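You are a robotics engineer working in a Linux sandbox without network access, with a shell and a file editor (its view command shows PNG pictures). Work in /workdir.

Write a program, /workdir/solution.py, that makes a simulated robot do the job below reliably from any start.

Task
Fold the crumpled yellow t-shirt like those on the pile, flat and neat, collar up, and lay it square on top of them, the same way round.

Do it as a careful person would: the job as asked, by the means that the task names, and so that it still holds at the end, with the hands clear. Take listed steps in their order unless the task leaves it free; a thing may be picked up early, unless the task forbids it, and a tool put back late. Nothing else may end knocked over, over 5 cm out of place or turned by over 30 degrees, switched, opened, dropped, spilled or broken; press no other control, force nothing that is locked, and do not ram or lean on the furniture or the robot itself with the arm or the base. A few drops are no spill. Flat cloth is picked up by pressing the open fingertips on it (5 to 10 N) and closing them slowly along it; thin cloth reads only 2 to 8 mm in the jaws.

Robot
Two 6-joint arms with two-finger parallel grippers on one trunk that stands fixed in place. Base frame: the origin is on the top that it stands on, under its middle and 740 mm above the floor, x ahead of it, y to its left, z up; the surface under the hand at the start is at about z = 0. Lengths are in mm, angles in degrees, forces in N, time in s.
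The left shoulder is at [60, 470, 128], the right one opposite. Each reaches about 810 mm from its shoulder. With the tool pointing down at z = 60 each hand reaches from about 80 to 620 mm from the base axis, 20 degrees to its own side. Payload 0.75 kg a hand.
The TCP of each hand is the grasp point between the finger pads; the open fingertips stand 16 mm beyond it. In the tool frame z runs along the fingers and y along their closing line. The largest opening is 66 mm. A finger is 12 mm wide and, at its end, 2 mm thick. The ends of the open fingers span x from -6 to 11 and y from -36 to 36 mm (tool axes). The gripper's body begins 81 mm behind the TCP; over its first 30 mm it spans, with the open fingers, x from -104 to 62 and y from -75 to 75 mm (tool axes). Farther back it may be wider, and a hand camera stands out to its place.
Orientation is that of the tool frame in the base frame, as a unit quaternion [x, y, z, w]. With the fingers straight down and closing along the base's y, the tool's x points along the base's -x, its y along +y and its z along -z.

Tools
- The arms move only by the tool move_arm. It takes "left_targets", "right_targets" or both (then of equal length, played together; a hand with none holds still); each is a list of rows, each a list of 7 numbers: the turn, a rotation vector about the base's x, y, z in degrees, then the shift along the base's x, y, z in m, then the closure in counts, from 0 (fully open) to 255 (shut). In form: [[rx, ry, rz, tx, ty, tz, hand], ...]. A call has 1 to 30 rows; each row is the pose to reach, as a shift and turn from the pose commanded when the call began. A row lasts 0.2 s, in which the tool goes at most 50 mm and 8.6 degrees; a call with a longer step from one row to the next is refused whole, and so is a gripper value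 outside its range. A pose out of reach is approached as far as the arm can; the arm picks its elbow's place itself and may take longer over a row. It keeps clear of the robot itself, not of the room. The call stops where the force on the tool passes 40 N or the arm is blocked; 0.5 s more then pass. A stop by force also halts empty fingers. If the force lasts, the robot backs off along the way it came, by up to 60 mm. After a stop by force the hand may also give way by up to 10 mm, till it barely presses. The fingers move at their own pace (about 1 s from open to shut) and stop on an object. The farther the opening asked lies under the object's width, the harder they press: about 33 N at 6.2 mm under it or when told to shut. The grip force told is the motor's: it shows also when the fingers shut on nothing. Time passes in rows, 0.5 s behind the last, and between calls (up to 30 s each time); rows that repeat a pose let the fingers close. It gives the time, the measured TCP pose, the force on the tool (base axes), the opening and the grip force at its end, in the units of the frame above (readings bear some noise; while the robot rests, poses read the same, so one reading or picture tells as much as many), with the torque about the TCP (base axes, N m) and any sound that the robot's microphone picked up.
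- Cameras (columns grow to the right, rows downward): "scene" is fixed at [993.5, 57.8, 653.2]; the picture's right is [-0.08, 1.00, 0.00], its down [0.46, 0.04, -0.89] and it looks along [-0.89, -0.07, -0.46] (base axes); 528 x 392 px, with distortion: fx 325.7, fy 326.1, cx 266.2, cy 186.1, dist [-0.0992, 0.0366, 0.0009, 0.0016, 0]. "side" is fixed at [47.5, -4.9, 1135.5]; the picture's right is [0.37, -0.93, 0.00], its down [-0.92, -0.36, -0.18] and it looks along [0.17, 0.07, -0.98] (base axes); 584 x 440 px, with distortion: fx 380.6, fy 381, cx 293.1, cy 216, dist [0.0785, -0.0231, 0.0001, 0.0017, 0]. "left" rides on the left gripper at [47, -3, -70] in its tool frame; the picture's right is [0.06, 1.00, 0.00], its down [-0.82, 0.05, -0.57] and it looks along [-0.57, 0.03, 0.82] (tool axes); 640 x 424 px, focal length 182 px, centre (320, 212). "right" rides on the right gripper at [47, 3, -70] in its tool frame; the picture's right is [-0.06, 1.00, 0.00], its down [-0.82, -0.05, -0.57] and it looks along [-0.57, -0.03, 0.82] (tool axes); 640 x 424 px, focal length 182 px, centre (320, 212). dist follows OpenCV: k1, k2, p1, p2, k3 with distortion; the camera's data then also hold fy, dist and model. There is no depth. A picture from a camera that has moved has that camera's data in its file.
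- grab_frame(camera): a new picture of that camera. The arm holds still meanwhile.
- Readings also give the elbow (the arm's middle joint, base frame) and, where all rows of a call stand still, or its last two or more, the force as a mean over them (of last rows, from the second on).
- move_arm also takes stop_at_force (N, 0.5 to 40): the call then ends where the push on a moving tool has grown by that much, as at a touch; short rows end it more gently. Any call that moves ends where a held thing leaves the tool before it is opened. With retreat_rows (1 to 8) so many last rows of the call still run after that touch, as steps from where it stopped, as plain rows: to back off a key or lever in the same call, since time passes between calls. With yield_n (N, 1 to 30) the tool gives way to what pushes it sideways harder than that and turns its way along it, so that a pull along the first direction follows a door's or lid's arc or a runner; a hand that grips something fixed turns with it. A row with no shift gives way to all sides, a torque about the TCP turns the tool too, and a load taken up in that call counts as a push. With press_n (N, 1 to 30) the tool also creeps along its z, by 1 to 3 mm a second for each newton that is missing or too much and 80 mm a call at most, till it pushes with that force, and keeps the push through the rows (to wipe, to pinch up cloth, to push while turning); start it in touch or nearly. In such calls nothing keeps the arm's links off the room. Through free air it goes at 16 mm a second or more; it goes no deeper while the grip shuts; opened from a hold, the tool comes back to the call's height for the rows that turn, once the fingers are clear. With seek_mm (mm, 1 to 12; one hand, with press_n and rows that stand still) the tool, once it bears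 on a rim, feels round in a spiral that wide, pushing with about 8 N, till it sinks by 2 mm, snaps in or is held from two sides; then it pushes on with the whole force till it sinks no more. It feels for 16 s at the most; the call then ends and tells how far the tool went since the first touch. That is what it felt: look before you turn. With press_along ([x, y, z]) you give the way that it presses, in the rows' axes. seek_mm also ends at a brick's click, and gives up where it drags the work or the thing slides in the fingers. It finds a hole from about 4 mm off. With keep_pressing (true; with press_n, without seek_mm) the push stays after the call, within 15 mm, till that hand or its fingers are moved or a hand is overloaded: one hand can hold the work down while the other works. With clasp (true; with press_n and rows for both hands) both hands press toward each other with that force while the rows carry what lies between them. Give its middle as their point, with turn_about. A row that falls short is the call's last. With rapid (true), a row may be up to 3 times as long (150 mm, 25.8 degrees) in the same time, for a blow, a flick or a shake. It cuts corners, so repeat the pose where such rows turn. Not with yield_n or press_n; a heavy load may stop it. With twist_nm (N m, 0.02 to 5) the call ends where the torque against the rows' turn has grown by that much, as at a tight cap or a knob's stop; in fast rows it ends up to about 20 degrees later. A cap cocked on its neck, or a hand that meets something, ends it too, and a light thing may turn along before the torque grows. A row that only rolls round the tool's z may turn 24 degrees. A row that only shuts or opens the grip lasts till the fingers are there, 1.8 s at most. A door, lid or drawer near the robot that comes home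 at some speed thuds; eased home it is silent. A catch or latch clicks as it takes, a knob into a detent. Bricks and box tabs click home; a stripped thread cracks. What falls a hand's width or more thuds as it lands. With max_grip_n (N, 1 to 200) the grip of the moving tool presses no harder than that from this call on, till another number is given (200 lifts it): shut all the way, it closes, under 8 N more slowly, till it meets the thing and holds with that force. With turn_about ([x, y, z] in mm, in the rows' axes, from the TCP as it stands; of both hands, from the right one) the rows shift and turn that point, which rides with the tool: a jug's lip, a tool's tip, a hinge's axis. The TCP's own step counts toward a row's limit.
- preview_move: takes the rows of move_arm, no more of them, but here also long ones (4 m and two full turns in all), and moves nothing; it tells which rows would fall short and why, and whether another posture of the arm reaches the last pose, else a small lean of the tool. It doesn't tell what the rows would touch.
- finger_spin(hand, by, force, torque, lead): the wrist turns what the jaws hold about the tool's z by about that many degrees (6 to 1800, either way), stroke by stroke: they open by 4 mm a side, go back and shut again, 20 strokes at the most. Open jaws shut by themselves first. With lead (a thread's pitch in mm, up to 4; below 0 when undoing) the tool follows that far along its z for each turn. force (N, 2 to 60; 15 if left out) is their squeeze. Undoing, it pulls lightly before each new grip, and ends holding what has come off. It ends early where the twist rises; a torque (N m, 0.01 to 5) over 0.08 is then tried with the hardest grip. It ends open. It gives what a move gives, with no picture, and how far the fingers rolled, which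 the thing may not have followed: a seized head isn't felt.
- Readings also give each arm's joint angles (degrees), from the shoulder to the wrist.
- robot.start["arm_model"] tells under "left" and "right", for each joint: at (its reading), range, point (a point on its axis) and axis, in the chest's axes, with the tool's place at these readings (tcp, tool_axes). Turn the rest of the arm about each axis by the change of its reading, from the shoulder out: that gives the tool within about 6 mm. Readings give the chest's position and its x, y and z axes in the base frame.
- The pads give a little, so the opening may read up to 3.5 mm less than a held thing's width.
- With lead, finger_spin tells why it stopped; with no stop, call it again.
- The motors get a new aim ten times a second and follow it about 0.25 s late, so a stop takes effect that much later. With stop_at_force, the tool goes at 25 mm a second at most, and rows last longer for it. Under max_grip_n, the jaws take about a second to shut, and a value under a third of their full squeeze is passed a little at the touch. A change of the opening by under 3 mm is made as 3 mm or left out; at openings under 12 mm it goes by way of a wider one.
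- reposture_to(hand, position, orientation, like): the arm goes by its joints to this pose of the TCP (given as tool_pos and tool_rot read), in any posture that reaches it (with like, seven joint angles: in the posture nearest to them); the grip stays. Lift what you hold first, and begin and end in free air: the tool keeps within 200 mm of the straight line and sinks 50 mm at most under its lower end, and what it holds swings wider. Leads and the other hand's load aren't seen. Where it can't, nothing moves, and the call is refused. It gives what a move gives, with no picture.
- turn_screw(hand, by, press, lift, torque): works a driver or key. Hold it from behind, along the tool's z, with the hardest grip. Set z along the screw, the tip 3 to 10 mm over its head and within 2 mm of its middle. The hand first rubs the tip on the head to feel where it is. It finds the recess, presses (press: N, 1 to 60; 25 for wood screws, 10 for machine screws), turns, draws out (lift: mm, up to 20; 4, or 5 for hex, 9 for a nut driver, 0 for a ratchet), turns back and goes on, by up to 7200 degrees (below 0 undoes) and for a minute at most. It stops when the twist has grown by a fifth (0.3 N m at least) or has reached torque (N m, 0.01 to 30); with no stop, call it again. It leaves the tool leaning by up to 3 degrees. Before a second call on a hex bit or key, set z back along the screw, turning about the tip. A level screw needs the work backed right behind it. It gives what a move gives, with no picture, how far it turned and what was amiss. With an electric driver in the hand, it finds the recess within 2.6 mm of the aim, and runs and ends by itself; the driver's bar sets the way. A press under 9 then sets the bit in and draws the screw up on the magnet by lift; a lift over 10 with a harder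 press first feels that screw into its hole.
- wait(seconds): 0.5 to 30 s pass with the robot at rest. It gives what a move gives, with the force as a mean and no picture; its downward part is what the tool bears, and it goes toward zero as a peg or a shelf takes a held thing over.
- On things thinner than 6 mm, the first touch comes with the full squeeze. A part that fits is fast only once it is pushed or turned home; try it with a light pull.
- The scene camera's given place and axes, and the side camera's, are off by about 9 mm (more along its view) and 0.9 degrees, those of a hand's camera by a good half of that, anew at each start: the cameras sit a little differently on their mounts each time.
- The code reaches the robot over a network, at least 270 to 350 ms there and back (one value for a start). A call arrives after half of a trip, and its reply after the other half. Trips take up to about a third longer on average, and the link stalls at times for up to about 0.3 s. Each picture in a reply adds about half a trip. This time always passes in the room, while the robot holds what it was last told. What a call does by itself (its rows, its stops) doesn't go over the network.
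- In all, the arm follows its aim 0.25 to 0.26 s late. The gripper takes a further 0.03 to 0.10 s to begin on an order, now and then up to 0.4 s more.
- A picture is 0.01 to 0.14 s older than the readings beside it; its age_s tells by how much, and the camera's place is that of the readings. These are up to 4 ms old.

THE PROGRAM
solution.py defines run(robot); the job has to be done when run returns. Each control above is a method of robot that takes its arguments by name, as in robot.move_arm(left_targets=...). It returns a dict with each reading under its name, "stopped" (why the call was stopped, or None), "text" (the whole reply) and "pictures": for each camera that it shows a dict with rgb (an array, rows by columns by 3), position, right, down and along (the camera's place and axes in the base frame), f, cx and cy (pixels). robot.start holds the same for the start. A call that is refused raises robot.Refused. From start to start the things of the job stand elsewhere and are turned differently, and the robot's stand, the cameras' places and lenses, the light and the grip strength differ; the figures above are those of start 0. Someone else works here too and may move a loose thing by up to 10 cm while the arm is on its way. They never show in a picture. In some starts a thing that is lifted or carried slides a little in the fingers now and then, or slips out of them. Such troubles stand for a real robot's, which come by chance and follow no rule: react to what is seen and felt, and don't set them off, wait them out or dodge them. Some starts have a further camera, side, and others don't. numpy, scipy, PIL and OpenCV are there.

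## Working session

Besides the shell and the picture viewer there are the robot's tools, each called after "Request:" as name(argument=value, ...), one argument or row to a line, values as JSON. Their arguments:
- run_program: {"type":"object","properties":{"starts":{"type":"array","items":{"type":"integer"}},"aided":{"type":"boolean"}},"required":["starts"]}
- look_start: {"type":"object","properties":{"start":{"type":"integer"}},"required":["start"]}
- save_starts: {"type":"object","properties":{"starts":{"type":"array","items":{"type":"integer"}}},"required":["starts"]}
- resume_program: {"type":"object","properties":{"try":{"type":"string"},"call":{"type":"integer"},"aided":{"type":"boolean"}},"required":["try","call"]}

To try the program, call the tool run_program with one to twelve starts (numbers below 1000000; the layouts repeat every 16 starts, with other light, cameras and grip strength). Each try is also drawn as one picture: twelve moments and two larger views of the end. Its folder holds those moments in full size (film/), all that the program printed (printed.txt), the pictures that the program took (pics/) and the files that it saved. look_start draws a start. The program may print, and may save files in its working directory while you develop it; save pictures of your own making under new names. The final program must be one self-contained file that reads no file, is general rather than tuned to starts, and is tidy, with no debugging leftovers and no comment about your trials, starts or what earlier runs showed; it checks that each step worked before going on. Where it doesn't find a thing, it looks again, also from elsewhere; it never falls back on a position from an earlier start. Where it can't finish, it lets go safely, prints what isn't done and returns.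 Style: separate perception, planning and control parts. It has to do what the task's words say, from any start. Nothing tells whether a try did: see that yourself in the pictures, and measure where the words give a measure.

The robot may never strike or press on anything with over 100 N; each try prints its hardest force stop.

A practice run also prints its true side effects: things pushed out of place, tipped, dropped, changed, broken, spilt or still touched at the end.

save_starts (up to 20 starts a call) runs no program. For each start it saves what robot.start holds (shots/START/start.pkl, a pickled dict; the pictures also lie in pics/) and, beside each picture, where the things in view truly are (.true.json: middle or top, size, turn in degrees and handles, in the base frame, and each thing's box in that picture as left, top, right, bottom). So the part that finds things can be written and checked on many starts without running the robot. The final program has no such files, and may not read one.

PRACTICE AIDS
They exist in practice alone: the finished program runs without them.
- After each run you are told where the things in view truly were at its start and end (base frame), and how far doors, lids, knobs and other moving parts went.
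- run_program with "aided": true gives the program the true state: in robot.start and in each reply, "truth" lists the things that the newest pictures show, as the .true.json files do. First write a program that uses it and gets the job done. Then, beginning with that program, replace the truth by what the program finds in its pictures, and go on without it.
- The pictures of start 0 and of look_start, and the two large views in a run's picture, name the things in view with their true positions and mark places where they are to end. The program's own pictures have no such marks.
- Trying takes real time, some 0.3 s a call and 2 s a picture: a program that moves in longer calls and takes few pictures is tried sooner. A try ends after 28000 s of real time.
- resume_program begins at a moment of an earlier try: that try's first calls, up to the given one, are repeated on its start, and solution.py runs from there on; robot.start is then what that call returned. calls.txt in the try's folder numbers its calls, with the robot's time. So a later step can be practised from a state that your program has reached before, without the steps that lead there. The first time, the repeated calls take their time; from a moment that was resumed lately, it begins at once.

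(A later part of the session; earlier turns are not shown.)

```bash
cd /workdir; cat src/g_job.py; cat dev/spy.py; cat /tmp/skew.txt | head -70
```

```text
# ======================================================================================
# Control: the job
# ======================================================================================

# The share of what is allowed up to which each attempt accepts a flaw, and the share that the task itself allows.
SLACKS, TASK_SLACK = (1.0, 1.0, 1.0, 1.15, 1.15, 1.3, 1.3, np.inf), 1.3


class Job:
    def __init__(self, robot):
        self.eyes, self.hands = Eyes(robot), Hands(robot)
        self.pile, self.slack, self.face_down = None, SLACKS[0], False

    def carry_out(self):
        """Folds and stacks the shirt, anew if it comes out badly; returns what is amiss in the end."""
        self.hands.park()
        self.hands.room = Room(self.eyes.shirt().view)
        for self.slack in SLACKS:
            try:
                return [flaw for flaw, share in self.fold_and_stack().items() if share > TASK_SLACK]
            except Setback as setback:
                trouble = str(setback)
                print(f"Setback: {trouble}")
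                self.hands.put_down()
        return ["the shirt is not folded and stacked", trouble]

    def check(self, flaws):
        worst = max(flaws, key=flaws.get)
        if flaws[worst] > self.slack:
            raise Setback(worst)
        return flaws

    def fold_and_stack(self):
        if not self.pile:
            self.find_pile()
        shirt, frame = self.spread()
        for side in (-1, 1):
            shirt = self.tuck(shirt, frame, side, first=side < 0)
        frame = shirt.squared(frame, 40, 370)
        self.check(strip_flaws(shirt, frame, self.pile))
        self.find_pile()
        self.stack(shirt, frame)
        return self.check(packet_flaws(self.view_pile("yellow"), self.pile))

    def find_pile(self):
        self.pile = self.view_pile("red")
        self.hands.pinch_room = self.hands.room.with_pile(self.pile)

    def view_pile(self, colour):
        """The packet on top of the pile, looked at from afar and from right above."""
        overview, shirt = self.eyes.search(colour, self.pile.top if self.pile else 0.0)
        place = shirt.points.mean(axis=0)
        for tries_left in (1, 0):
            self.hands.move({RIGHT: lookout_path(place)}, pace=1.5)
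            closeup = self.eyes.photo(RIGHT)
            self.hands.park([RIGHT])
            try:
                return top_of_pile(overview, closeup, colour)
            except Setback:
                if not tries_left:
                    raise
            overview, place = self.eyes.search(colour, 0.0)[0], place - (0, 40)

    def shirt_off_pile(self):
        """The shirt, taken down to the table if it lies on the pile."""
        for _ in range(3):
            shirt = self.eyes.shirt()
            spot = spot_to_unstack_by(shirt, self.pile)
            if not spot:
                return shirt
            self.hands.pinch({RIGHT: spot}, PILE_PINCH, self.pile.top)
            self.hands.put_down()
        raise Setback("the shirt does not come off the pile")

    def shirt_in_hand(self, hands):
        """The shirt as these hands have laid it out, still holding it."""
        shirt = self.eyes.shirt()
        for hand in hands:
            if length(GRID[shirt.view.yellow] - self.hands.place(hand)[:2]).min() > 120:
                raise Setback(f"the shirt is not in the {hand} hand")
        return shirt

    def spread(self):
        """Brings the shirt flat and face up beside the pile; returns it with its frame."""
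        drape, shirt = flat_drape(self.pile), self.shirt_off_pile()
        hem = None if self.face_down else shirt.hem()
        for tries_left in (2, 1, 0):
            self.drape_by_hem(hem or self.open_out(shirt), drape)
            shirt = self.eyes.shirt()
            self.face_down = not shirt.shows_print()
            try:
                if self.face_down:
                    raise Setback("the shirt lies face down")
                return shirt, flat_frame(shirt, drape.frame)
            except Setback:
                if not tries_left:
                    raise
            hem = None if self.face_down else shirt.hem() or shirt.near_hem(drape.frame)

    def open_out(self, shirt):
        """Opens the shirt between the hands, changing corners until its hem shows; returns the hem's corners."""
        self.take_both_ends(shirt)
        for changes_left in (3, 2, 1, 0):
            self.drape(OPENING_DRAPE, min(self.hands.span() + 5, 480))
            shirt = self.shirt_in_hand(HANDS)
            hem = shirt.hem() or shirt.rolled_hem(OPENING_DRAPE.frame)
            if hem:
                self.hands.release()
                return hem
            changes = corners_to_change_to(shirt, {hand: self.hands.place(hand)[:2] for hand in HANDS})
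            changes = [change for change in changes if self.hands.reaches(*change, CORNER_PINCH)]
            if not changes or not changes_left:
                raise Setback("the shirt's hem does not show")
            hand, corner = changes[0]
            self.hands.release([hand])
            self.hands.pinch({hand: corner}, CORNER_PINCH)

    def take_both_ends(self, shirt):
        """The left hand hangs the shirt and lays it in a line; the right one takes the end that hung lowest."""
        hands, corners = self.hands, corners_to_hang_by(shirt, self.face_down)
        for _ in range(3):
            if not self.take_corner(LEFT, corners, HEAP_PINCH):
                if self.take_corner(RIGHT, corners, HEAP_PINCH):
                    hands.carry(fetching_paths({RIGHT: hands.place(RIGHT)}))
                raise Setback("the shirt lay out of the left hand's reach")
            rise, fall = hanging_paths(hands.place(LEFT))
            hands.carry({LEFT: rise}, pace=1.6)
            hands.carry({LEFT: fall}, pace=1.2)
            shirt, hold = self.shirt_in_hand([LEFT]), hands.place(LEFT)[:2]
            if self.take_corner(RIGHT, corners_to_open_by(shirt, hold), CORNER_PINCH):
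                return
            corners = sorted(shirt.corners(), key=lambda corner: -length(corner.place - hold))
            hands.release([LEFT])
        raise Setback("the shirt does not hang out to its length")

    def take_corner(self, hand, corners, pinch):
        """Pinches the first of the corners that the hand reaches; False if there is none."""
        for corner in corners:
            if self.hands.reaches(hand, corner, pinch):
                self.hands.pinch({hand: corner}, pinch)
                return True
        return False

    def drape(self, drape, span, yaws=None):
        rise, fall = draping_paths(drape, self.hands.wanted, span, yaws)
        self.hands.carry(rise, pace=1.4)
        self.hands.carry(fall)

    def drape_by_hem(self, hem, drape):
        spots = hem_spots(hem)
        self.hands.pinch(spots, HEM_PINCH)
        turn = wrap(drape.frame.axis + 90 - heading(spots[LEFT].place - spots[RIGHT].place))
        self.drape(drape, self.hands.span() - 10, {hand: self.hands.wanted[hand][YAW] + turn for hand in HANDS})
        self.hands.release()
        self.hands.park()

    def tuck(self, shirt, frame, side, first):
        """Tucks one side of the shirt under it; returns the shirt as it lies then."""
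        spots, ends, inward = fold_line(shirt, frame, side, (self.pile.size[0] - FLARE) / 2, first)
        self.hands.pinch(spots, FOLD_PINCH)
        for paths in tucking_paths(ends, inward, self.hands.wanted):
            self.hands.carry(paths)
        self.hands.release(opening=26)
        self.hands.park()
        return self.eyes.shirt(7.0)

    def shifts_to_crease(self):
        """How far along the strip each hand is from the crease, going by the print's band; None if that is not seen."""
        edges = {hand: band_edge(self.eyes.photo(hand).data["rgb"], SIDE[hand]) for hand in HANDS}
        return None if None in edges.values() else {hand: edge - BAND_TO_CREASE for hand, edge in edges.items()}

    def touch_strip(self, shirt, frame):
        """Rests the open hands on the strip; returns the table's height under each, and its place less its drift."""
        hands, (across, along) = self.hands, frame.basis
        states = hands.pinch_states(crease_spots(shirt, frame, self.pile), CREASE_PINCH)
        hands.approach({hand: np.r_[state[:2] + (FIRST_TOUCH + 20) * along, state[2:]]
                        for hand, state in states.items()}, floor=20.0)
        hands.move({hand: [Goal((*state[:2] + FIRST_TOUCH * along, 22), state[YAW], state[LEAN]),
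                           Goal((None, None, -4), rows=3), Goal()] for hand, state in states.items()}, rigid=True)
        floors = {hand: hands.place(hand)[2] + hands.lag(hand)[2] - STRIP_THICKNESS for hand in HANDS}
        return floors, {hand: hands.place(hand)[:2] - 0.5 * (hands.lag(hand)[:2] @ across) * across for hand in HANDS}

    def take_crease(self, shirt, frame):
        """Pinches the strip where it is to be doubled, each hand with the flap that lies under it."""
        hands, (across, along) = self.hands, frame.basis
        floors, aims = self.touch_strip(shirt, frame)
        shifts = self.shifts_to_crease() or dict.fromkeys(HANDS, -FIRST_TOUCH)
        for _ in range(3):
            aims = {hand: aim + shifts[hand] * along for hand, aim in aims.items()}
            hands.move({hand: pressing_path(aims[hand], floors[hand], SIDE[hand] * across) for hand in HANDS},
                       rigid=True)
            shifts = self.shifts_to_crease()
            if not shifts or min(shifts.values()) > -11:
                break
        hands.move({hand: [Goal(opening=0), Goal((None, None, floors[hand] + LIFT))] for hand in HANDS}, rigid=True)
        self.check(catch_flaws({hand: hands.width(hand) for hand in HANDS}))

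    def stack(self, shirt, frame):
        """Lays the strip doubled on the pile, and lays it again while it does not come down square."""
        hands, pile, bed = self.hands, self.pile, first_bed(self.pile)
        self.take_crease(shirt, frame)
        paths = partial(carrying_paths, top=pile.top, grip=dict(hands.wanted), axis=frame.axis)
        hands.carry({hand: [Goal(hands.place(hand) + (0, 0, 225)), *paths(HANGING, bed)[hand]] for hand in HANDS})
        for tries_left in (2, 1, 0):
            for route in LANDING:
                hands.carry(paths(route, bed), trimmed=True)
            better = better_bed(bed, self.eyes.shirt(pile.top + 10), pile)
            if not better or not tries_left:
                break
            hands.carry(paths(PEELING, bed))
            bed = better
        hands.move({hand: [Goal(opening=30), *paths(BRUSHING, bed)[hand]] for hand in HANDS}, trimmed=True)
        hands.park()


def run(robot):
    job = Job(robot)
    try:
        faults = job.carry_out()
    except Exception as error:
        job.hands.put_down()
        faults = ["the shirt is not folded and stacked", str(error)]
    print("Not done: " + "; ".join(faults) if faults else "The shirt lies folded on the pile.")
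"""Runs dev/sol.py with logging; variants are set by the caller."""
import sys; sys.path.insert(0, '/workdir/dev')
import sol, traceback
from sol import *
from wrap import *
R = [None]
def after(owner, name, tell):
    f = getattr(owner, name)
    def g(*a, **k):
        try: r = f(*a, **k)
        except Setback as e: log('SETBACK in', name, ':', e); raise
        except Exception: log('ERROR in', name, traceback.format_exc()); raise
        tell(r, *a, **k); return r
    setattr(owner, name, g)
def looked(r, eyes, height=4.0):
    name = sys._getframe(2).f_code.co_name; draw(R[0], r.view.rgb, name, [], [c.place for c in r.corners()]); log('LOOK', name, 'area', int(area(r.mask)//100))
after(sol.Eyes, 'shirt', looked)
after(sol.Hands, 'pinch', lambda r, H, spots, p, floor=0: [log('PINCH', h, s.inset(p.inset), tuple(p), 'dev', round(wrap(H.state[h][YAW]-s.inward, 180)), 'lean', H.state[h][LEAN], 'held', H.width(h), 'at', H.place(h)+H.lag(h)) for h, s in spots.items()])
after(sol, 'flat_frame', lambda fr, s, bed: log('FLAT', fr.origin, round(fr.axis), 'W', s.sides(fr, 20), s.sides(fr, 100), 'neck', s.neck(fr), 'u', fr.local(s.points).min(0), fr.local(s.points).max(0)))
after(sol, 'fold_line', lambda r, s, fr, side, F, first: log('FOLD', side, round(F), 'spots', *[fr.local(r[0][h].place) for h in HANDS[::-1]], 'ends', *[fr.local(r[1][h]) for h in HANDS[::-1]]))
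short = lambda r: ' '.join('%.2f' % v for v in r.values())
after(sol, 'strip_flaws', lambda r, s, fr, pile: log('STRIP', fr.origin, round(fr.axis), *[s.sides(fr, v) for v in (25, 100, 200, 300, 370)], 'neck', s.neck(fr), short(r)))
after(sol, 'packet_flaws', lambda r, p, pile: log('RESULT', pile.frame.local(p.frame.origin), round(p.frame.axis-pile.frame.axis), p.size, round(area(p.shirt.mask)/np.prod(p.size), 2), 'neck', p.shirt.neck(p.frame), 'rise', round(p.top-pile.top), short(r)))
def piled(p, o, c, colour):
    log('PILE', colour, p.frame.origin, round(p.frame.axis, 1), p.size, round(p.top))
    if colour == 'yellow': draw(R[0], p.shirt.view.rgb, 'pile', [p.shirt.border])
after(sol, 'top_of_pile', piled)
after(sol.Job, 'fold_and_stack', lambda r, *a: log('ATTEMPT', short(r)))
after(sol.Job, 'carry_out', lambda r, *a: log('END', r))
def before(owner, name, do):
    f = getattr(owner, name)
    def g(*a, **k): do(*a, **k); return f(*a, **k)
    setattr(owner, name, g)
def limit(seconds):
    def check(*a, **k):
        if R[0].t > seconds: raise RuntimeError('out of time')
    before(sol.Job, 'drape', check); before(sol.Job, 'take_both_ends', check)
def run(robot):
    R[0] = Logged(robot); sol.run(R[0])
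020:16 n 85 d1 5 d2 -1 m1 14 slant -4 mid -2 far -3 near -5 lay 1 hs -1 hm -16 hn 25 top 70 w 178 L 218 wc 158
020:19 n 100 d1 -9 d2 -2 m1 7 slant 0 mid 2 far 3 near 3 lay 3 hs -8 hm -6 hn 28 top 70 w 193 L 220 wc 158
020:20 n 83 d1 -2 d2 0 m1 18 slant 2 mid -3 far -15 near -10 lay 1 hs -5 hm 6 hn 35 top 51 w 184 L 222 wc 164
020:21 n 93 d1 -1 d2 -1 m1 20 slant -11 mid -12 far -2 near -10 lay 1 hs -9 hm -4 hn 12 top 68 w 194 L 225 wc 177
020:22 n 84 d1 -7 d2 1 m1 2 slant 4 mid 1 far -9 near -2 lay 1 hs 1 hm -8 hn 31 top 55 w 193 L 226 wc 162
020:24 n 90 d1 -1 d2 -5 m1 10 slant -2 mid -6 far -2 near -3 lay 1 hs -3 hm -17 hn 30 top 65 w 187 L 216 wc 165
020:25 n 92 d1 13 d2 0 m1 15 slant 6 mid 1 far 3 near -1 lay 2 hs 4 hm 5 hn 28 top 58 w 192 L 221 wc 151
020:26 n 83 d1 7 d2 -1 m1 19 slant 5 mid 4 far 1 near -7 lay 1 hs -1 hm -4 hn 23 top 62 w 190 L 217 wc 160
020:27 n 107 d1 7 d2 0 m1 25 slant -3 mid -0 far -3 near -15 lay 2 hs -3 hm -18 hn 20 top 59 w 192 L 229 wc 166
020:29 n 98 d1 2 d2 -6 m1 17 slant 2 mid -5 far -1 near -5 lay 1 hs -5 hm -19 hn 30 top 54 w 197 L 221 wc 171
021:16 n 144 d1 3 d2 -2 m1 13 slant -2 mid -4 far -2 near -3 lay 2 hs -4 hm -13 hn 22 top 70 w 193 L 222 wc 145
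021:19 n 176 d1 -11 d2 -4 m1 8 slant -3 mid 1 far -6 near -4 lay 1 hs -5 hm -1 hn 29 top 70 w 167 L 226 wc 148
021:20 n 134 d1 0 d2 -2 m1 12 slant 1 mid 1 far 1 near -9 lay 1 hs 7 hm 10 hn 30 top 51 w 182 L 226 wc 164
021:21 n 186 d1 7 d2 0 m1 23 slant -1 mid -1 far 3 near 6 lay 2 hs 12 hm 2 hn 34 top 67 w 164 L 215 wc 152
021:22 n 136 d1 -6 d2 -1 m1 10 slant 6 mid -0 far -13 near -5 lay 1 hs -2 hm -10 hn 31 top 56 w 179 L 224 wc 162
021:25 n 83 d1 4 d2 2 m1 14 slant 4 mid 6 far -1 near -2 lay 1 hs 11 hm 4 hn 22 top 57 w 179 L 224 wc 160
021:25 n 167 d1 3 d2 1 m1 15 slant 1 mid 5 far 0 near -3 lay 2 hs 8 hm 10 hn 32 top 58 w 176 L 219 wc 152
021:26 n 100 d1 7 d2 -1 m1 13 slant -1 mid 8 far 2 near -14 lay 3 hs 8 hm 8 hn 8 top 62 w 204 L 236 wc 176
021:26 n 189 d1 6 d2 1 m1 13 slant 8 mid 17 far 4 near 4 lay 1 hs 10 hm 6 hn 28 top 63 w 184 L 219 wc 156
021:27 n 84 d1 6 d2 0 m1 24 slant 0 mid -1 far -6 near -8 lay 1 hs nan hm -48 hn 27 top 60 w 194 L 226 wc 164
021:29 n 82 d1 -6 d2 -2 m1 12 slant -2 mid -5 far -3 near -2 lay 1 hs -5 hm -15 hn 37 top 54 w 180 L 223 wc 160
021:29 n 194 d1 -13 d2 2 m1 15 slant -6 mid -10 far 1 near 2 lay 1 hs -9 hm -16 hn 35 top 54 w 217 L 223 wc 170
22:100 n 100 d1 -4 d2 0 m1 12 slant 1 mid 6 far 4 near -9 lay 3 hs 10 hm 8 hn 26 top 58 w 181 L 224 wc 160
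22:101 n 138 d1 6 d2 -1 m1 21 slant -3 mid -4 far 8 near -3 lay 2 hs 9 hm 5 hn 21 top 66 w 191 L 225 wc 160
22:101 n 323 d1 3 d2 3 m1 18 slant -6 mid -1 far -1 near -10 lay 1 hs -6 hm 1 hn 10 top 66 w 195 L 236 wc 170
22:103 n 89 d1 11 d2 1 m1 19 slant 3 mid 15 far 7 near 3 lay 2 hs 1 hm -14 hn 31 top 83 w 172 L 216 wc 149
22:104 n 137 d1 4 d2 -6 m1 6 slant -1 mid 5 far 9 near 1 lay 1 hs -3 hm -30 hn 32 top 69 w 194 L 219 wc 163
22:105 n 222 d1 9 d2 -3 m1 14 slant 5 mid -3 far -19 near -33 lay 2 hs 6 hm 5 hn 16 top 47 w 190 L 222 wc 164
22:105 n 307 d1 6 d2 1 m1 15 slant 5 mid 1 far -1 near -23 lay 2 hs 10 hm 8 hn 29 top 47 w 179 L 221 wc 161
22:105 n 406 d1 3 d2 1 m1 14 slant 6 mid -0 far -8 near -23 lay 1 hs 6 hm 7 hn 16 top 47 w 217 L 228 wc 169
22:106 n 98 d1 2 d2 -0 m1 13 slant 6 mid 12 far 1 near -0 lay 3 hs 4 hm 12 hn 29 top 83 w 187 L 223 wc 170
22:107 n 96 d1 11 d2 -2 m1 23 slant 2 mid 2 far 2 near -4 lay 1 hs 0 hm -6 hn 28 top 69 w 189 L 222 wc 156
22:108 n 86 d1 -14 d2 -0 m1 23 slant -7 mid -4 far 10 near -2 lay 1 hs -5 hm -20 hn 36 top 66 w 177 L 218 wc 162
22:108 n 269 d1 -16 d2 2 m1 20 slant -9 mid -3 far 6 near -4 lay 1 hs -13 hm -22 hn 29 top 66 w 196 L 218 wc 156
22:108 n 386 d1 -14 d2 1 m1 22 slant -15 mid 11 far 10 near -9 lay 1 hs -13 hm -18 hn 33 top 66 w 200 L 225 wc 143
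22:108 n 484 d1 -19 d2 -2 m1 19 slant -13 mid 6 far 4 near -1 lay 2 hs -14 hm -19 hn 32 top 66 w 193 L 230 wc 142
22:109 n 143 d1 -5 d2 -1 m1 12 slant -5 mid -6 far 7 near 4 lay 1 hs -6 hm -4 hn 35 top 72 w 183 L 218 wc 162
22:111 n 98 d1 -0 d2 -2 m1 12 slant 1 mid 2 far -1 near 9 lay 3 hs -2 hm -10 hn 40 top 80 w 196 L 213 wc 145
22:111 n 284 d1 -4 d2 2 m1 13 slant -3 mid -4 far 0 near 0 lay 3 hs -8 hm -11 hn 25 top 79 w 193 L 221 wc 156
```

Request:
run_program(
  starts=[101,103,104,105,106,107,108,109,111,20,21,22],
)

```text
start 101: the program crashed; ended at 23 s after 18 calls; force stops 1, the hardest at 42 N; side effects: tee pile is still touched; picture: runs/027_start101/film.png
truly, at the start (base frame, mm): yellow t-shirt middle [184.0, 84.0, 22.0], its own corners (two of the hem, then the upper outer ends) [[137.0, 54.0, 3.0], [187.0, 90.0, 2.0], [225.0, 27.0, 1.0], [125.0, 192.0, 2.0]], the middle of its top edge [225.0, 125.0, 2.0], 22% lying open; flat washing basket middle [485.0, -390.0, 38.0], turned 0.0 degrees; folded red t-shirt middle [135.0, -251.0, 52.0], turned -90.0 degrees; folded white t-shirt middle [143.0, -245.0, 31.0], turned -89.0 degrees; orange middle [575.0, -170.0, 35.0], turned -90.0 degrees; folded teal t-shirt middle [135.0, -253.0, 10.0], turned -91.0 degrees; mug middle [565.0, 590.0, 48.0], turned 110.0 degrees
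truly, at the end (base frame, mm): yellow t-shirt middle [184.0, 84.0, 22.0], its own corners (two of the hem, then the upper outer ends) [[137.0, 54.0, 3.0], [187.0, 90.0, 2.0], [225.0, 27.0, 1.0], [125.0, 192.0, 2.0]], the middle of its top edge [225.0, 125.0, 2.0], 22% lying open; folded red t-shirt middle [136.0, -242.0, 49.0], turned -91.0 degrees; folded white t-shirt middle [142.0, -239.0, 31.0], turned -90.0 degrees; folded teal t-shirt middle [136.0, -247.0, 10.0], turned -93.0 degrees
Traceback (most recent call last):
  File "solution.py", line 21, in run
    hands.move({h: [Goal(hands.place(h)-(0, 0, 8))] for h in b}, rigid=True)
    ~~~~~~~~~~^^^^^^^^^^^^^^^^^^^^^^^^^^^^^^^^^^^^^^^^^^^^^^^^^^^^^^^^^^^^^^
  File "/workdir/dev/sol.py", line 988, in move
    self.play(rows[first:first + MAX_ROWS], rapid=pace > 1)
    ~~~~~~~~~^^^^^^^^^^^^^^^^^^^^^^^^^^^^^^^^^^^^^^^^^^^^^^
  File "/workdir/dev/sol.py", line 1030, in play
    raise Setback(self.reply["stopped"] or f"the {astray[0]} hand fell short")
sol.Setback: stopped in row 1 (right hand): the force on the tool passed its limit at 42 N (the readings are from after the stop); the commanded pose is now the measured one

start 103: the program ran to its end; ended at 30 s after 25 calls; force stops 0; side effects: none; picture: runs/027_start103/film.png
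truly, at the start (base frame, mm): yellow t-shirt middle [106.0, 149.0, 22.0], its own corners (two of the hem, then the upper outer ends) [[52.0, 139.0, 3.0], [112.0, 153.0, 2.0], [123.0, 81.0, 1.0], [92.0, 271.0, 2.0]], the middle of its top edge [159.0, 171.0, 2.0], 22% lying open; flat washing basket middle [485.0, -390.0, 38.0], turned 0.0 degrees; mug middle [565.0, 590.0, 48.0], turned 110.0 degrees; folded red t-shirt middle [135.0, -251.0, 52.0], turned -90.0 degrees; folded white t-shirt middle [143.0, -245.0, 31.0], turned -89.0 degrees; orange middle [575.0, -170.0, 35.0], turned -90.0 degrees; folded teal t-shirt middle [135.0, -253.0, 10.0], turned -91.0 degrees
truly, at the end (base frame, mm): yellow t-shirt middle [106.0, 149.0, 22.0], its own corners (two of the hem, then the upper outer ends) [[52.0, 139.0, 3.0], [112.0, 153.0, 2.0], [123.0, 81.0, 1.0], [92.0, 271.0, 2.0]], the middle of its top edge [159.0, 171.0, 2.0], 22% lying open; flat washing basket middle [485.0, -390.0, 38.0], turned 0.0 degrees; mug middle [565.0, 590.0, 48.0], turned 110.0 degrees; folded red t-shirt middle [136.0, -249.0, 52.0], turned -90.0 degrees; folded white t-shirt middle [144.0, -244.0, 31.0], turned -89.0 degrees; folded teal t-shirt middle [136.0, -253.0, 10.0], turned -91.0 degrees

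start 104: the program crashed; ended at 24 s after 18 calls; force stops 1, the hardest at 40 N; side effects: tee pile is still touched; picture: runs/027_start104/film.png
truly, at the start (base frame, mm): yellow t-shirt middle [178.0, 84.0, 22.0], its own corners (two of the hem, then the upper outer ends) [[140.0, 44.0, 3.0], [180.0, 91.0, 2.0], [232.0, 39.0, 1.0], [95.0, 175.0, 2.0]], the middle of its top edge [208.0, 134.0, 2.0], 22% lying open; flat washing basket middle [485.0, -390.0, 38.0], turned 0.0 degrees; folded red t-shirt middle [135.0, -251.0, 52.0], turned -90.0 degrees; folded white t-shirt middle [143.0, -245.0, 31.0], turned -89.0 degrees; orange middle [575.0, -170.0, 35.0], turned -90.0 degrees; folded teal t-shirt middle [135.0, -253.0, 10.0], turned -91.0 degrees; mug middle [565.0, 590.0, 48.0], turned 110.0 degrees
truly, at the end (base frame, mm): yellow t-shirt middle [178.0, 84.0, 22.0], its own corners (two of the hem, then the upper outer ends) [[140.0, 44.0, 3.0], [180.0, 91.0, 2.0], [232.0, 39.0, 1.0], [95.0, 175.0, 2.0]], the middle of its top edge [208.0, 134.0, 2.0], 22% lying open; folded red t-shirt middle [136.0, -241.0, 49.0], turned -91.0 degrees; folded white t-shirt middle [142.0, -238.0, 31.0], turned -90.0 degrees; folded teal t-shirt middle [136.0, -247.0, 10.0], turned -93.0 degrees; flat washing basket middle [485.0, -390.0, 38.0], turned 0.0 degrees
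Traceback (most recent call last):
  File "solution.py", line 21, in run
    hands.move({h: [Goal(hands.place(h)-(0, 0, 8))] for h in b}, rigid=True)
    ~~~~~~~~~~^^^^^^^^^^^^^^^^^^^^^^^^^^^^^^^^^^^^^^^^^^^^^^^^^^^^^^^^^^^^^^
  File "/workdir/dev/sol.py", line 988, in move
    self.play(rows[first:first + MAX_ROWS], rapid=pace > 1)
    ~~~~~~~~~^^^^^^^^^^^^^^^^^^^^^^^^^^^^^^^^^^^^^^^^^^^^^^
  File "/workdir/dev/sol.py", line 1030, in play
    raise Setback(self.reply["stopped"] or f"the {astray[0]} hand fell short")
sol.Setback: stopped in row 1 (right hand): the force on the tool passed its limit at 40 N (the readings are from after the stop); the commanded pose is now the measured one

start 105: the program ran to its end; ended at 28 s after 23 calls; force stops 0; side effects: none; picture: runs/027_start105/film.png
truly, at the start (base frame, mm): yellow t-shirt middle [158.0, 151.0, 22.0], its own corners (two of the hem, then the upper outer ends) [[105.0, 134.0, 3.0], [163.0, 156.0, 2.0], [182.0, 85.0, 1.0], [130.0, 270.0, 2.0]], the middle of its top edge [208.0, 179.0, 2.0], 22% lying open; flat washing basket middle [485.0, -390.0, 38.0], turned 0.0 degrees; folded red t-shirt middle [135.0, -251.0, 52.0], turned -90.0 degrees; folded white t-shirt middle [143.0, -245.0, 31.0], turned -89.0 degrees; orange middle [575.0, -170.0, 35.0], turned -90.0 degrees; folded teal t-shirt middle [135.0, -253.0, 10.0], turned -91.0 degrees
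truly, at the end (base frame, mm): yellow t-shirt middle [158.0, 151.0, 22.0], its own corners (two of the hem, then the upper outer ends) [[105.0, 134.0, 3.0], [163.0, 156.0, 2.0], [182.0, 85.0, 1.0], [130.0, 270.0, 2.0]], the middle of its top edge [208.0, 179.0, 2.0], 22% lying open; flat washing basket middle [485.0, -390.0, 38.0], turned 0.0 degrees; mug middle [565.0, 590.0, 48.0], turned 110.0 degrees; folded red t-shirt middle [138.0, -244.0, 52.0], turned -93.0 degrees; folded white t-shirt middle [143.0, -242.0, 31.0], turned -90.0 degrees; folded teal t-shirt middle [136.0, -250.0, 10.0], turned -93.0 degrees

start 106: the program ran to its end; ended at 30 s after 25 calls; force stops 0; side effects: none; picture: runs/027_start106/film.png
truly, at the start (base frame, mm): yellow t-shirt middle [180.0, 98.0, 22.0], its own corners (two of the hem, then the upper outer ends) [[125.0, 89.0, 3.0], [185.0, 102.0, 2.0], [195.0, 29.0, 1.0], [169.0, 220.0, 2.0]], the middle of its top edge [234.0, 119.0, 2.0], 22% lying open; flat washing basket middle [485.0, -390.0, 38.0], turned 0.0 degrees; folded red t-shirt middle [135.0, -251.0, 52.0], turned -90.0 degrees; folded white t-shirt middle [143.0, -245.0, 31.0], turned -89.0 degrees; orange middle [575.0, -170.0, 35.0], turned -90.0 degrees; folded teal t-shirt middle [135.0, -253.0, 10.0], turned -91.0 degrees
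truly, at the end (base frame, mm): yellow t-shirt middle [180.0, 98.0, 22.0], its own corners (two of the hem, then the upper outer ends) [[125.0, 89.0, 3.0], [185.0, 102.0, 2.0], [195.0, 29.0, 1.0], [169.0, 220.0, 2.0]], the middle of its top edge [234.0, 119.0, 2.0], 22% lying open; flat washing basket middle [485.0, -390.0, 38.0], turned 0.0 degrees; mug middle [565.0, 590.0, 48.0], turned 110.0 degrees; folded red t-shirt middle [136.0, -248.0, 52.0], turned -90.0 degrees; folded white t-shirt middle [143.0, -243.0, 31.0], turned -89.0 degrees; folded teal t-shirt middle [136.0, -252.0, 10.0], turned -92.0 degrees

start 107: the program ran to its end; ended at 27 s after 23 calls; force stops 0; side effects: none; picture: runs/027_start107/film.png
truly, at the start (base frame, mm): yellow t-shirt middle [204.0, 130.0, 22.0], its own corners (two of the hem, then the upper outer ends) [[151.0, 112.0, 3.0], [208.0, 135.0, 2.0], [229.0, 64.0, 1.0], [173.0, 249.0, 2.0]], the middle of its top edge [253.0, 159.0, 2.0], 22% lying open; flat washing basket middle [485.0, -390.0, 38.0], turned 0.0 degrees; folded red t-shirt middle [135.0, -251.0, 52.0], turned -90.0 degrees; folded white t-shirt middle [143.0, -245.0, 31.0], turned -89.0 degrees; orange middle [575.0, -170.0, 35.0], turned -90.0 degrees; folded teal t-shirt middle [135.0, -253.0, 10.0], turned -91.0 degrees
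truly, at the end (base frame, mm): yellow t-shirt middle [204.0, 130.0, 22.0], its own corners (two of the hem, then the upper outer ends) [[151.0, 112.0, 3.0], [208.0, 135.0, 2.0], [229.0, 64.0, 1.0], [173.0, 249.0, 2.0]], the middle of its top edge [253.0, 159.0, 2.0], 22% lying open; flat washing basket middle [485.0, -390.0, 38.0], turned 0.0 degrees; mug middle [565.0, 590.0, 48.0], turned 110.0 degrees; folded red t-shirt middle [136.0, -248.0, 52.0], turned -90.0 degrees; folded white t-shirt middle [144.0, -243.0, 31.0], turned -89.0 degrees; folded teal t-shirt middle [136.0, -252.0, 10.0], turned -92.0 degrees

start 108: the program ran to its end; ended at 32 s after 24 calls; force stops 0; side effects: none; picture: runs/027_start108/film.png
truly, at the start (base frame, mm): yellow t-shirt middle [122.0, 145.0, 22.0], its own corners (two of the hem, then the upper outer ends) [[72.0, 121.0, 3.0], [126.0, 151.0, 2.0], [156.0, 83.0, 1.0], [76.0, 259.0, 2.0]], the middle of its top edge [167.0, 181.0, 2.0], 22% lying open; flat washing basket middle [485.0, -390.0, 38.0], turned 0.0 degrees; folded red t-shirt middle [135.0, -251.0, 52.0], turned -90.0 degrees; folded white t-shirt middle [143.0, -245.0, 31.0], turned -89.0 degrees; orange middle [575.0, -170.0, 35.0], turned -90.0 degrees; folded teal t-shirt middle [135.0, -253.0, 10.0], turned -91.0 degrees; mug middle [565.0, 590.0, 48.0], turned 110.0 degrees
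truly, at the end (base frame, mm): yellow t-shirt middle [122.0, 145.0, 22.0], its own corners (two of the hem, then the upper outer ends) [[72.0, 121.0, 3.0], [126.0, 151.0, 2.0], [156.0, 83.0, 1.0], [76.0, 259.0, 2.0]], the middle of its top edge [167.0, 181.0, 2.0], 22% lying open; flat washing basket middle [485.0, -390.0, 38.0], turned 0.0 degrees; mug middle [565.0, 590.0, 48.0], turned 110.0 degrees; folded red t-shirt middle [136.0, -244.0, 52.0], turned -90.0 degrees; folded white t-shirt middle [143.0, -243.0, 31.0], turned -89.0 degrees; folded teal t-shirt middle [136.0, -251.0, 10.0], turned -92.0 degrees

start 109: the program ran to its end; ended at 31 s after 24 calls; force stops 0; side effects: none; picture: runs/027_start109/film.png
truly, at the start (base frame, mm): yellow t-shirt middle [133.0, 158.0, 22.0], its own corners (two of the hem, then the upper outer ends) [[86.0, 128.0, 3.0], [136.0, 164.0, 2.0], [174.0, 101.0, 1.0], [74.0, 266.0, 2.0]], the middle of its top edge [174.0, 199.0, 2.0], 22% lying open; flat washing basket middle [485.0, -390.0, 38.0], turned 0.0 degrees; folded red t-shirt middle [135.0, -251.0, 52.0], turned -90.0 degrees; folded white t-shirt middle [143.0, -245.0, 31.0], turned -89.0 degrees; orange middle [575.0, -170.0, 35.0], turned -90.0 degrees; folded teal t-shirt middle [135.0, -253.0, 10.0], turned -91.0 degrees
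truly, at the end (base frame, mm): yellow t-shirt middle [133.0, 158.0, 22.0], its own corners (two of the hem, then the upper outer ends) [[86.0, 128.0, 3.0], [136.0, 164.0, 2.0], [174.0, 101.0, 1.0], [74.0, 266.0, 2.0]], the middle of its top edge [174.0, 199.0, 2.0], 22% lying open; flat washing basket middle [485.0, -390.0, 38.0], turned 0.0 degrees; mug middle [565.0, 590.0, 48.0], turned 110.0 degrees; folded red t-shirt middle [136.0, -247.0, 52.0], turned -90.0 degrees; folded white t-shirt middle [143.0, -242.0, 31.0], turned -89.0 degrees; folded teal t-shirt middle [135.0, -251.0, 10.0], turned -92.0 degrees

start 111: the program crashed; ended at 23 s after 19 calls; force stops 1, the hardest at 43 N; side effects: tee pile is still touched; picture: runs/027_start111/film.png
truly, at the start (base frame, mm): yellow t-shirt middle [150.0, 142.0, 22.0], its own corners (two of the hem, then the upper outer ends) [[95.0, 130.0, 3.0], [155.0, 146.0, 2.0], [168.0, 74.0, 1.0], [131.0, 263.0, 2.0]], the middle of its top edge [202.0, 166.0, 2.0], 22% lying open; flat washing basket middle [485.0, -390.0, 38.0], turned 0.0 degrees; folded red t-shirt middle [135.0, -251.0, 52.0], turned -90.0 degrees; folded white t-shirt middle [143.0, -245.0, 31.0], turned -89.0 degrees; orange middle [575.0, -170.0, 35.0], turned -90.0 degrees; folded teal t-shirt middle [135.0, -253.0, 10.0], turned -91.0 degrees; mug middle [565.0, 590.0, 48.0], turned 110.0 degrees
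truly, at the end (base frame, mm): yellow t-shirt middle [150.0, 142.0, 22.0], its own corners (two of the hem, then the upper outer ends) [[95.0, 130.0, 3.0], [155.0, 146.0, 2.0], [168.0, 74.0, 1.0], [131.0, 263.0, 2.0]], the middle of its top edge [202.0, 166.0, 2.0], 22% lying open; folded red t-shirt middle [134.0, -243.0, 43.0], turned -92.0 degrees; folded white t-shirt middle [140.0, -240.0, 31.0], turned -91.0 degrees; folded teal t-shirt middle [134.0, -248.0, 10.0], turned -94.0 degrees; flat washing basket middle [485.0, -390.0, 38.0], turned 0.0 degrees
Traceback (most recent call last):
  File "solution.py", line 21, in run
    hands.move({h: [Goal(hands.place(h)-(0, 0, 8))] for h in b}, rigid=True)
    ~~~~~~~~~~^^^^^^^^^^^^^^^^^^^^^^^^^^^^^^^^^^^^^^^^^^^^^^^^^^^^^^^^^^^^^^
  File "/workdir/dev/sol.py", line 988, in move
    self.play(rows[first:first + MAX_ROWS], rapid=pace > 1)
    ~~~~~~~~~^^^^^^^^^^^^^^^^^^^^^^^^^^^^^^^^^^^^^^^^^^^^^^
  File "/workdir/dev/sol.py", line 1030, in play
    raise Setback(self.reply["stopped"] or f"the {astray[0]} hand fell short")
sol.Setback: stopped in row 1 (right hand): the force on the tool passed its limit at 43 N (the readings are from after the stop); the commanded pose is now the measured one

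start 20: the program ran to its end; ended at 28 s after 23 calls; force stops 0; side effects: none; picture: runs/027_start20/film.png
truly, at the start (base frame, mm): yellow t-shirt middle [217.0, 75.0, 22.0], its own corners (two of the hem, then the upper outer ends) [[162.0, 74.0, 3.0], [224.0, 79.0, 2.0], [223.0, 5.0, 1.0], [224.0, 198.0, 2.0]], the middle of its top edge [274.0, 89.0, 2.0], 22% lying open; flat washing basket middle [485.0, -390.0, 38.0], turned 0.0 degrees; folded red t-shirt middle [135.0, -251.0, 52.0], turned -90.0 degrees; folded white t-shirt middle [143.0, -245.0, 31.0], turned -89.0 degrees; orange middle [575.0, -170.0, 35.0], turned -90.0 degrees; folded teal t-shirt middle [135.0, -253.0, 10.0], turned -91.0 degrees
truly, at the end (base frame, mm): yellow t-shirt middle [217.0, 75.0, 22.0], its own corners (two of the hem, then the upper outer ends) [[162.0, 74.0, 3.0], [224.0, 79.0, 2.0], [223.0, 5.0, 1.0], [224.0, 198.0, 2.0]], the middle of its top edge [274.0, 89.0, 2.0], 22% lying open; flat washing basket middle [485.0, -390.0, 38.0], turned 0.0 degrees; mug middle [565.0, 590.0, 48.0], turned 110.0 degrees; folded red t-shirt middle [136.0, -246.0, 52.0], turned -91.0 degrees; folded white t-shirt middle [143.0, -242.0, 31.0], turned -90.0 degrees; folded teal t-shirt middle [136.0, -251.0, 10.0], turned -92.0 degrees

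start 21: the program ran to its end; ended at 28 s after 23 calls; force stops 0; side effects: none; picture: runs/027_start21/film.png
truly, at the start (base frame, mm): yellow t-shirt middle [184.0, 84.0, 22.0], its own corners (two of the hem, then the upper outer ends) [[137.0, 54.0, 3.0], [187.0, 90.0, 2.0], [225.0, 27.0, 1.0], [125.0, 192.0, 2.0]], the middle of its top edge [225.0, 125.0, 2.0], 22% lying open; flat washing basket middle [485.0, -390.0, 38.0], turned 0.0 degrees; folded red t-shirt middle [135.0, -251.0, 52.0], turned -90.0 degrees; folded white t-shirt middle [143.0, -245.0, 31.0], turned -89.0 degrees; orange middle [575.0, -170.0, 35.0], turned -90.0 degrees; folded teal t-shirt middle [135.0, -253.0, 10.0], turned -91.0 degrees
truly, at the end (base frame, mm): yellow t-shirt middle [184.0, 84.0, 22.0], its own corners (two of the hem, then the upper outer ends) [[137.0, 54.0, 3.0], [187.0, 90.0, 2.0], [225.0, 27.0, 1.0], [125.0, 192.0, 2.0]], the middle of its top edge [225.0, 125.0, 2.0], 22% lying open; flat washing basket middle [485.0, -390.0, 38.0], turned 0.0 degrees; mug middle [565.0, 590.0, 48.0], turned 110.0 degrees; folded red t-shirt middle [135.0, -248.0, 52.0], turned -90.0 degrees; folded white t-shirt middle [142.0, -242.0, 31.0], turned -90.0 degrees; folded teal t-shirt middle [135.0, -251.0, 10.0], turned -92.0 degrees

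start 22: the program ran to its end; ended at 27 s after 21 calls; force stops 0; side effects: none; picture: runs/027_start22/film.png
truly, at the start (base frame, mm): yellow t-shirt middle [166.0, 82.0, 22.0], its own corners (two of the hem, then the upper outer ends) [[111.0, 82.0, 3.0], [172.0, 86.0, 2.0], [171.0, 12.0, 1.0], [174.0, 205.0, 2.0]], the middle of its top edge [223.0, 95.0, 2.0], 22% lying open; flat washing basket middle [485.0, -390.0, 38.0], turned 0.0 degrees; folded red t-shirt middle [135.0, -251.0, 52.0], turned -90.0 degrees; folded white t-shirt middle [143.0, -245.0, 31.0], turned -89.0 degrees; orange middle [575.0, -170.0, 35.0], turned -90.0 degrees; mug middle [565.0, 590.0, 48.0], turned 110.0 degrees; folded teal t-shirt middle [135.0, -253.0, 10.0], turned -91.0 degrees
truly, at the end (base frame, mm): yellow t-shirt middle [166.0, 82.0, 22.0], its own corners (two of the hem, then the upper outer ends) [[111.0, 82.0, 3.0], [172.0, 86.0, 2.0], [171.0, 12.0, 1.0], [174.0, 205.0, 2.0]], the middle of its top edge [223.0, 95.0, 2.0], 22% lying open; flat washing basket middle [485.0, -390.0, 38.0], turned 0.0 degrees; mug middle [565.0, 590.0, 48.0], turned 110.0 degrees; folded red t-shirt middle [137.0, -248.0, 52.0], turned -90.0 degrees; folded white t-shirt middle [144.0, -243.0, 31.0], turned -89.0 degrees; folded teal t-shirt middle [136.0, -251.0, 10.0], turned -92.0 degrees
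```

```bash
cd /workdir; ls runs | tail -3
```

```text
027_start20
027_start21
027_start22
```

```bash
cd /workdir; for d in runs/027_*; do echo "== $d"; ls $d | tr '\n' ' '; echo; cat $d/log.txt 2>/dev/null | grep -E "BAND|STATES|TOUCH|PILE" | cut -c1-330; done | head -120
```

```text
== runs/027_start101
calls.txt film film.png log.txt pics printed.txt solution.py v002_run.png 
PILE red [ 133. -252.] 1.1 [178. 215.] 68
BAND -86.8 [  46. -253.] [ 133. -252.] 1.1 top 67.6
STATES {'left': array([  49., -223.,   78., -104.,  -13.,  -50.,   66.]), 'right': array([  50., -283.,   78.,   91.,   -0.,   24.,   66.])}
== runs/027_start103
calls.txt film film.png log.txt pics printed.txt solution.py v002_run.png 
PILE red [ 131. -248.] 1.7 [176. 211.] 84
BAND -86.3 [  44. -250.] [ 131. -248.] 1.7 top 83.6
STATES {'left': array([  47., -220.,   94., -103.,  -11.,  -47.,   66.]), 'right': array([  49., -280.,   94.,   92.,   -1.,   28.,   66.])}
TOUCH left 123:103.2(0) 115:97.8(1) 107:91.9(0) 99:89.8(1) at 50.4 -216.4
TOUCH right 105:110.5(3) 97:101.6(3) 89:93.5(3) 81:85.4(4) 73:77.6(3) 65:69.6(3) 57:62.1(3) 49:56.6(10) 41:54.3(22) at 49.6 -275.7
== runs/027_start104
calls.txt film film.png log.txt pics printed.txt solution.py v002_run.png 
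PILE red [ 133. -251.] 1.8 [181. 215.] 70
BAND -87.6 [  45. -254.] [ 133. -251.] 1.8 top 70.3
STATES {'left': array([  48., -224.,   80., -103.,  -12.,  -51.,   66.]), 'right': array([  50., -284.,   80.,   92.,   -1.,   24.,   66.])}
== runs/027_start105
calls.txt film film.png log.txt pics printed.txt solution.py v002_run.png 
PILE red [ 134. -254.] 0.8 [183. 217.] 49
BAND -88.1 [  46. -256.] [ 134. -254.] 0.8 top 49.2
STATES {'left': array([  49., -225.,   59., -104.,  -13.,  -50.,   66.]), 'right': array([  50., -285.,   59.,   91.,   -0.,   24.,   66.])}
TOUCH left 88:86.2(3) 80:78.2(3) 72:70.5(2) 64:62.6(3) 56:54.6(3) 48:49.6(5) 40:49.1(7) at 51.8 -228.0
TOUCH right 69:74.3(4) 61:66.8(4) 53:60.2(7) 45:56.1(20) 37:55.3(35) at 49.2 -277.1
== runs/027_start106
calls.txt film film.png log.txt pics printed.txt solution.py v002_run.png 
PILE red [ 131. -250.] 0.8 [175. 211.] 83
BAND -85.2 [  46. -251.] [ 131. -250.] 0.8 top 83.1
STATES {'left': array([  49., -221.,   93., -104.,  -13.,  -50.,   66.]), 'right': array([  50., -281.,   93.,   91.,   -0.,   24.,   66.])}
TOUCH left 122:109.8(2) 114:105.9(2) 106:103.2(2) at 53.3 -218.8
TOUCH right 101:107.8(3) 93:99.5(4) 85:91.0(4) 77:83.1(3) 69:75.4(4) 61:67.2(3) 53:60.1(4) 45:55.3(18) 37:53.8(34) at 51.6 -275.5
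== runs/027_start107
calls.txt film film.png log.txt pics printed.txt solution.py v002_run.png 
PILE red [ 133. -251.] 1.0 [177. 213.] 71
BAND -87.1 [  46. -253.] [ 133. -251.] 1.0 top 70.8
STATES {'left': array([  49., -222.,   81., -104.,  -13.,  -50.,   66.]), 'right': array([  50., -282.,   81.,   91.,   -0.,   24.,   66.])}
TOUCH left 110:104.9(2) at 51.2 -221.6
TOUCH right 91:95.5(3) 83:87.5(3) 75:79.3(3) 67:71.7(3) 59:63.4(4) 51:56.6(8) 43:53.8(25) at 51.7 -280.0
== runs/027_start108
calls.txt film film.png log.txt pics printed.txt solution.py v002_run.png 
PILE red [ 134. -254.] 1.4 [180. 216.] 65
BAND -87.8 [  46. -257.] [ 134. -254.] 1.4 top 64.9
STATES {'left': array([  49., -226.,   75., -104.,  -12.,  -51.,   66.]), 'right': array([  51., -286.,   75.,   91.,   -1.,   24.,   66.])}
TOUCH left 104:101.5(2) 96:93.9(3) 88:84.8(3) 80:77.2(3) 72:69.0(2) 64:61.5(4) 56:54.7(3) 48:52.5(5) at 52.3 -228.9
TOUCH right 85:89.8(3) 77:81.1(3) 69:73.6(4) 61:65.7(3) 53:57.8(4) 45:52.3(12) 37:50.5(30) at 53.1 -282.7
== runs/027_start109
calls.txt film film.png log.txt pics printed.txt solution.py v002_run.png 
PILE red [ 132. -252.] 1.4 [178. 213.] 71
BAND -86.2 [  46. -254.] [ 132. -252.] 1.4 top 71.0
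STATES {'left': array([  49., -224.,   81., -104.,  -12.,  -51.,   66.]), 'right': array([  50., -284.,   81.,   91.,   -1.,   24.,   66.])}
TOUCH left 110:99.4(1) 102:93.9(3) 94:91.3(4) at 50.6 -221.5
TOUCH right 91:96.2(3) 83:88.1(3) 75:80.3(3) 67:72.1(4) 59:63.2(4) 51:56.4(6) 43:51.7(18) 35:50.9(33) at 49.7 -276.8
== runs/027_start111
calls.txt film film.png log.txt pics printed.txt solution.py v002_run.png 
PILE red [ 131. -250.] 1.1 [177. 211.] 77
BAND -86.6 [  44. -252.] [ 131. -250.] 1.1 top 77.4
STATES {'left': array([  47., -222.,   87., -104.,  -12.,  -50.,   66.]), 'right': array([  49., -282.,   87.,   91.,   -0.,   24.,   66.])}
== runs/027_start20
calls.txt film film.png log.txt pics printed.txt solution.py v002_run.png 
PILE red [ 137. -252.] 1.0 [180. 215.] 52
BAND -88.6 [  48. -254.] [ 137. -252.] 1.0 top 52.0
STATES {'left': array([  52., -224.,   62.,  -99.,   -8.,  -51.,   66.]), 'right': array([  53., -284.,   62.,   91.,   -0.,   24.,   66.])}
TOUCH left 91:87.9(2) 83:80.6(3) 75:73.3(2) 67:64.4(2) 59:56.3(3) 51:48.7(2) 43:47.7(8) at 54.7 -225.8
TOUCH right 72:77.4(2) 64:69.3(3) 56:61.6(4) 48:55.4(8) 40:52.8(23) at 52.0 -281.2
== runs/027_start21
calls.txt film film.png log.txt pics printed.txt solution.py v002_run.png 
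PILE red [ 133. -253.] 1.2 [178. 215.] 67
BAND -86.7 [  46. -254.] [ 133. -253.] 1.2 top 66.8
STATES {'left': array([  49., -224.,   77., -104.,  -12.,  -50.,   66.]), 'right': array([  51., -284.,   77.,   91.,   -0.,   24.,   66.])}
TOUCH left 106:96.5(1) 98:94.3(3) at 50.3 -222.4
TOUCH right 85:90.4(3) 77:82.6(3) 69:74.0(4) 61:66.5(4) 53:58.0(4) 45:52.1(10) 37:50.0(27) at 50.1 -280.7
== runs/027_start22
calls.txt film film.png log.txt pics printed.txt solution.py v002_run.png 
PILE red [ 134. -256.] 1.3 [180. 217.] 56
BAND -87.8 [  46. -258.] [ 134. -256.] 1.3 top 55.7
STATES {'left': array([  49., -228.,   66., -104.,  -12.,  -51.,   66.]), 'right': array([  51., -288.,   66.,   91.,   -1.,   24.,   66.])}
TOUCH left 95:83.7(1) at 52.0 -224.6
TOUCH right 73:78.4(3) 65:71.2(3) 57:63.5(4) 49:57.8(12) 41:56.1(29) at 49.1 -279.7
```

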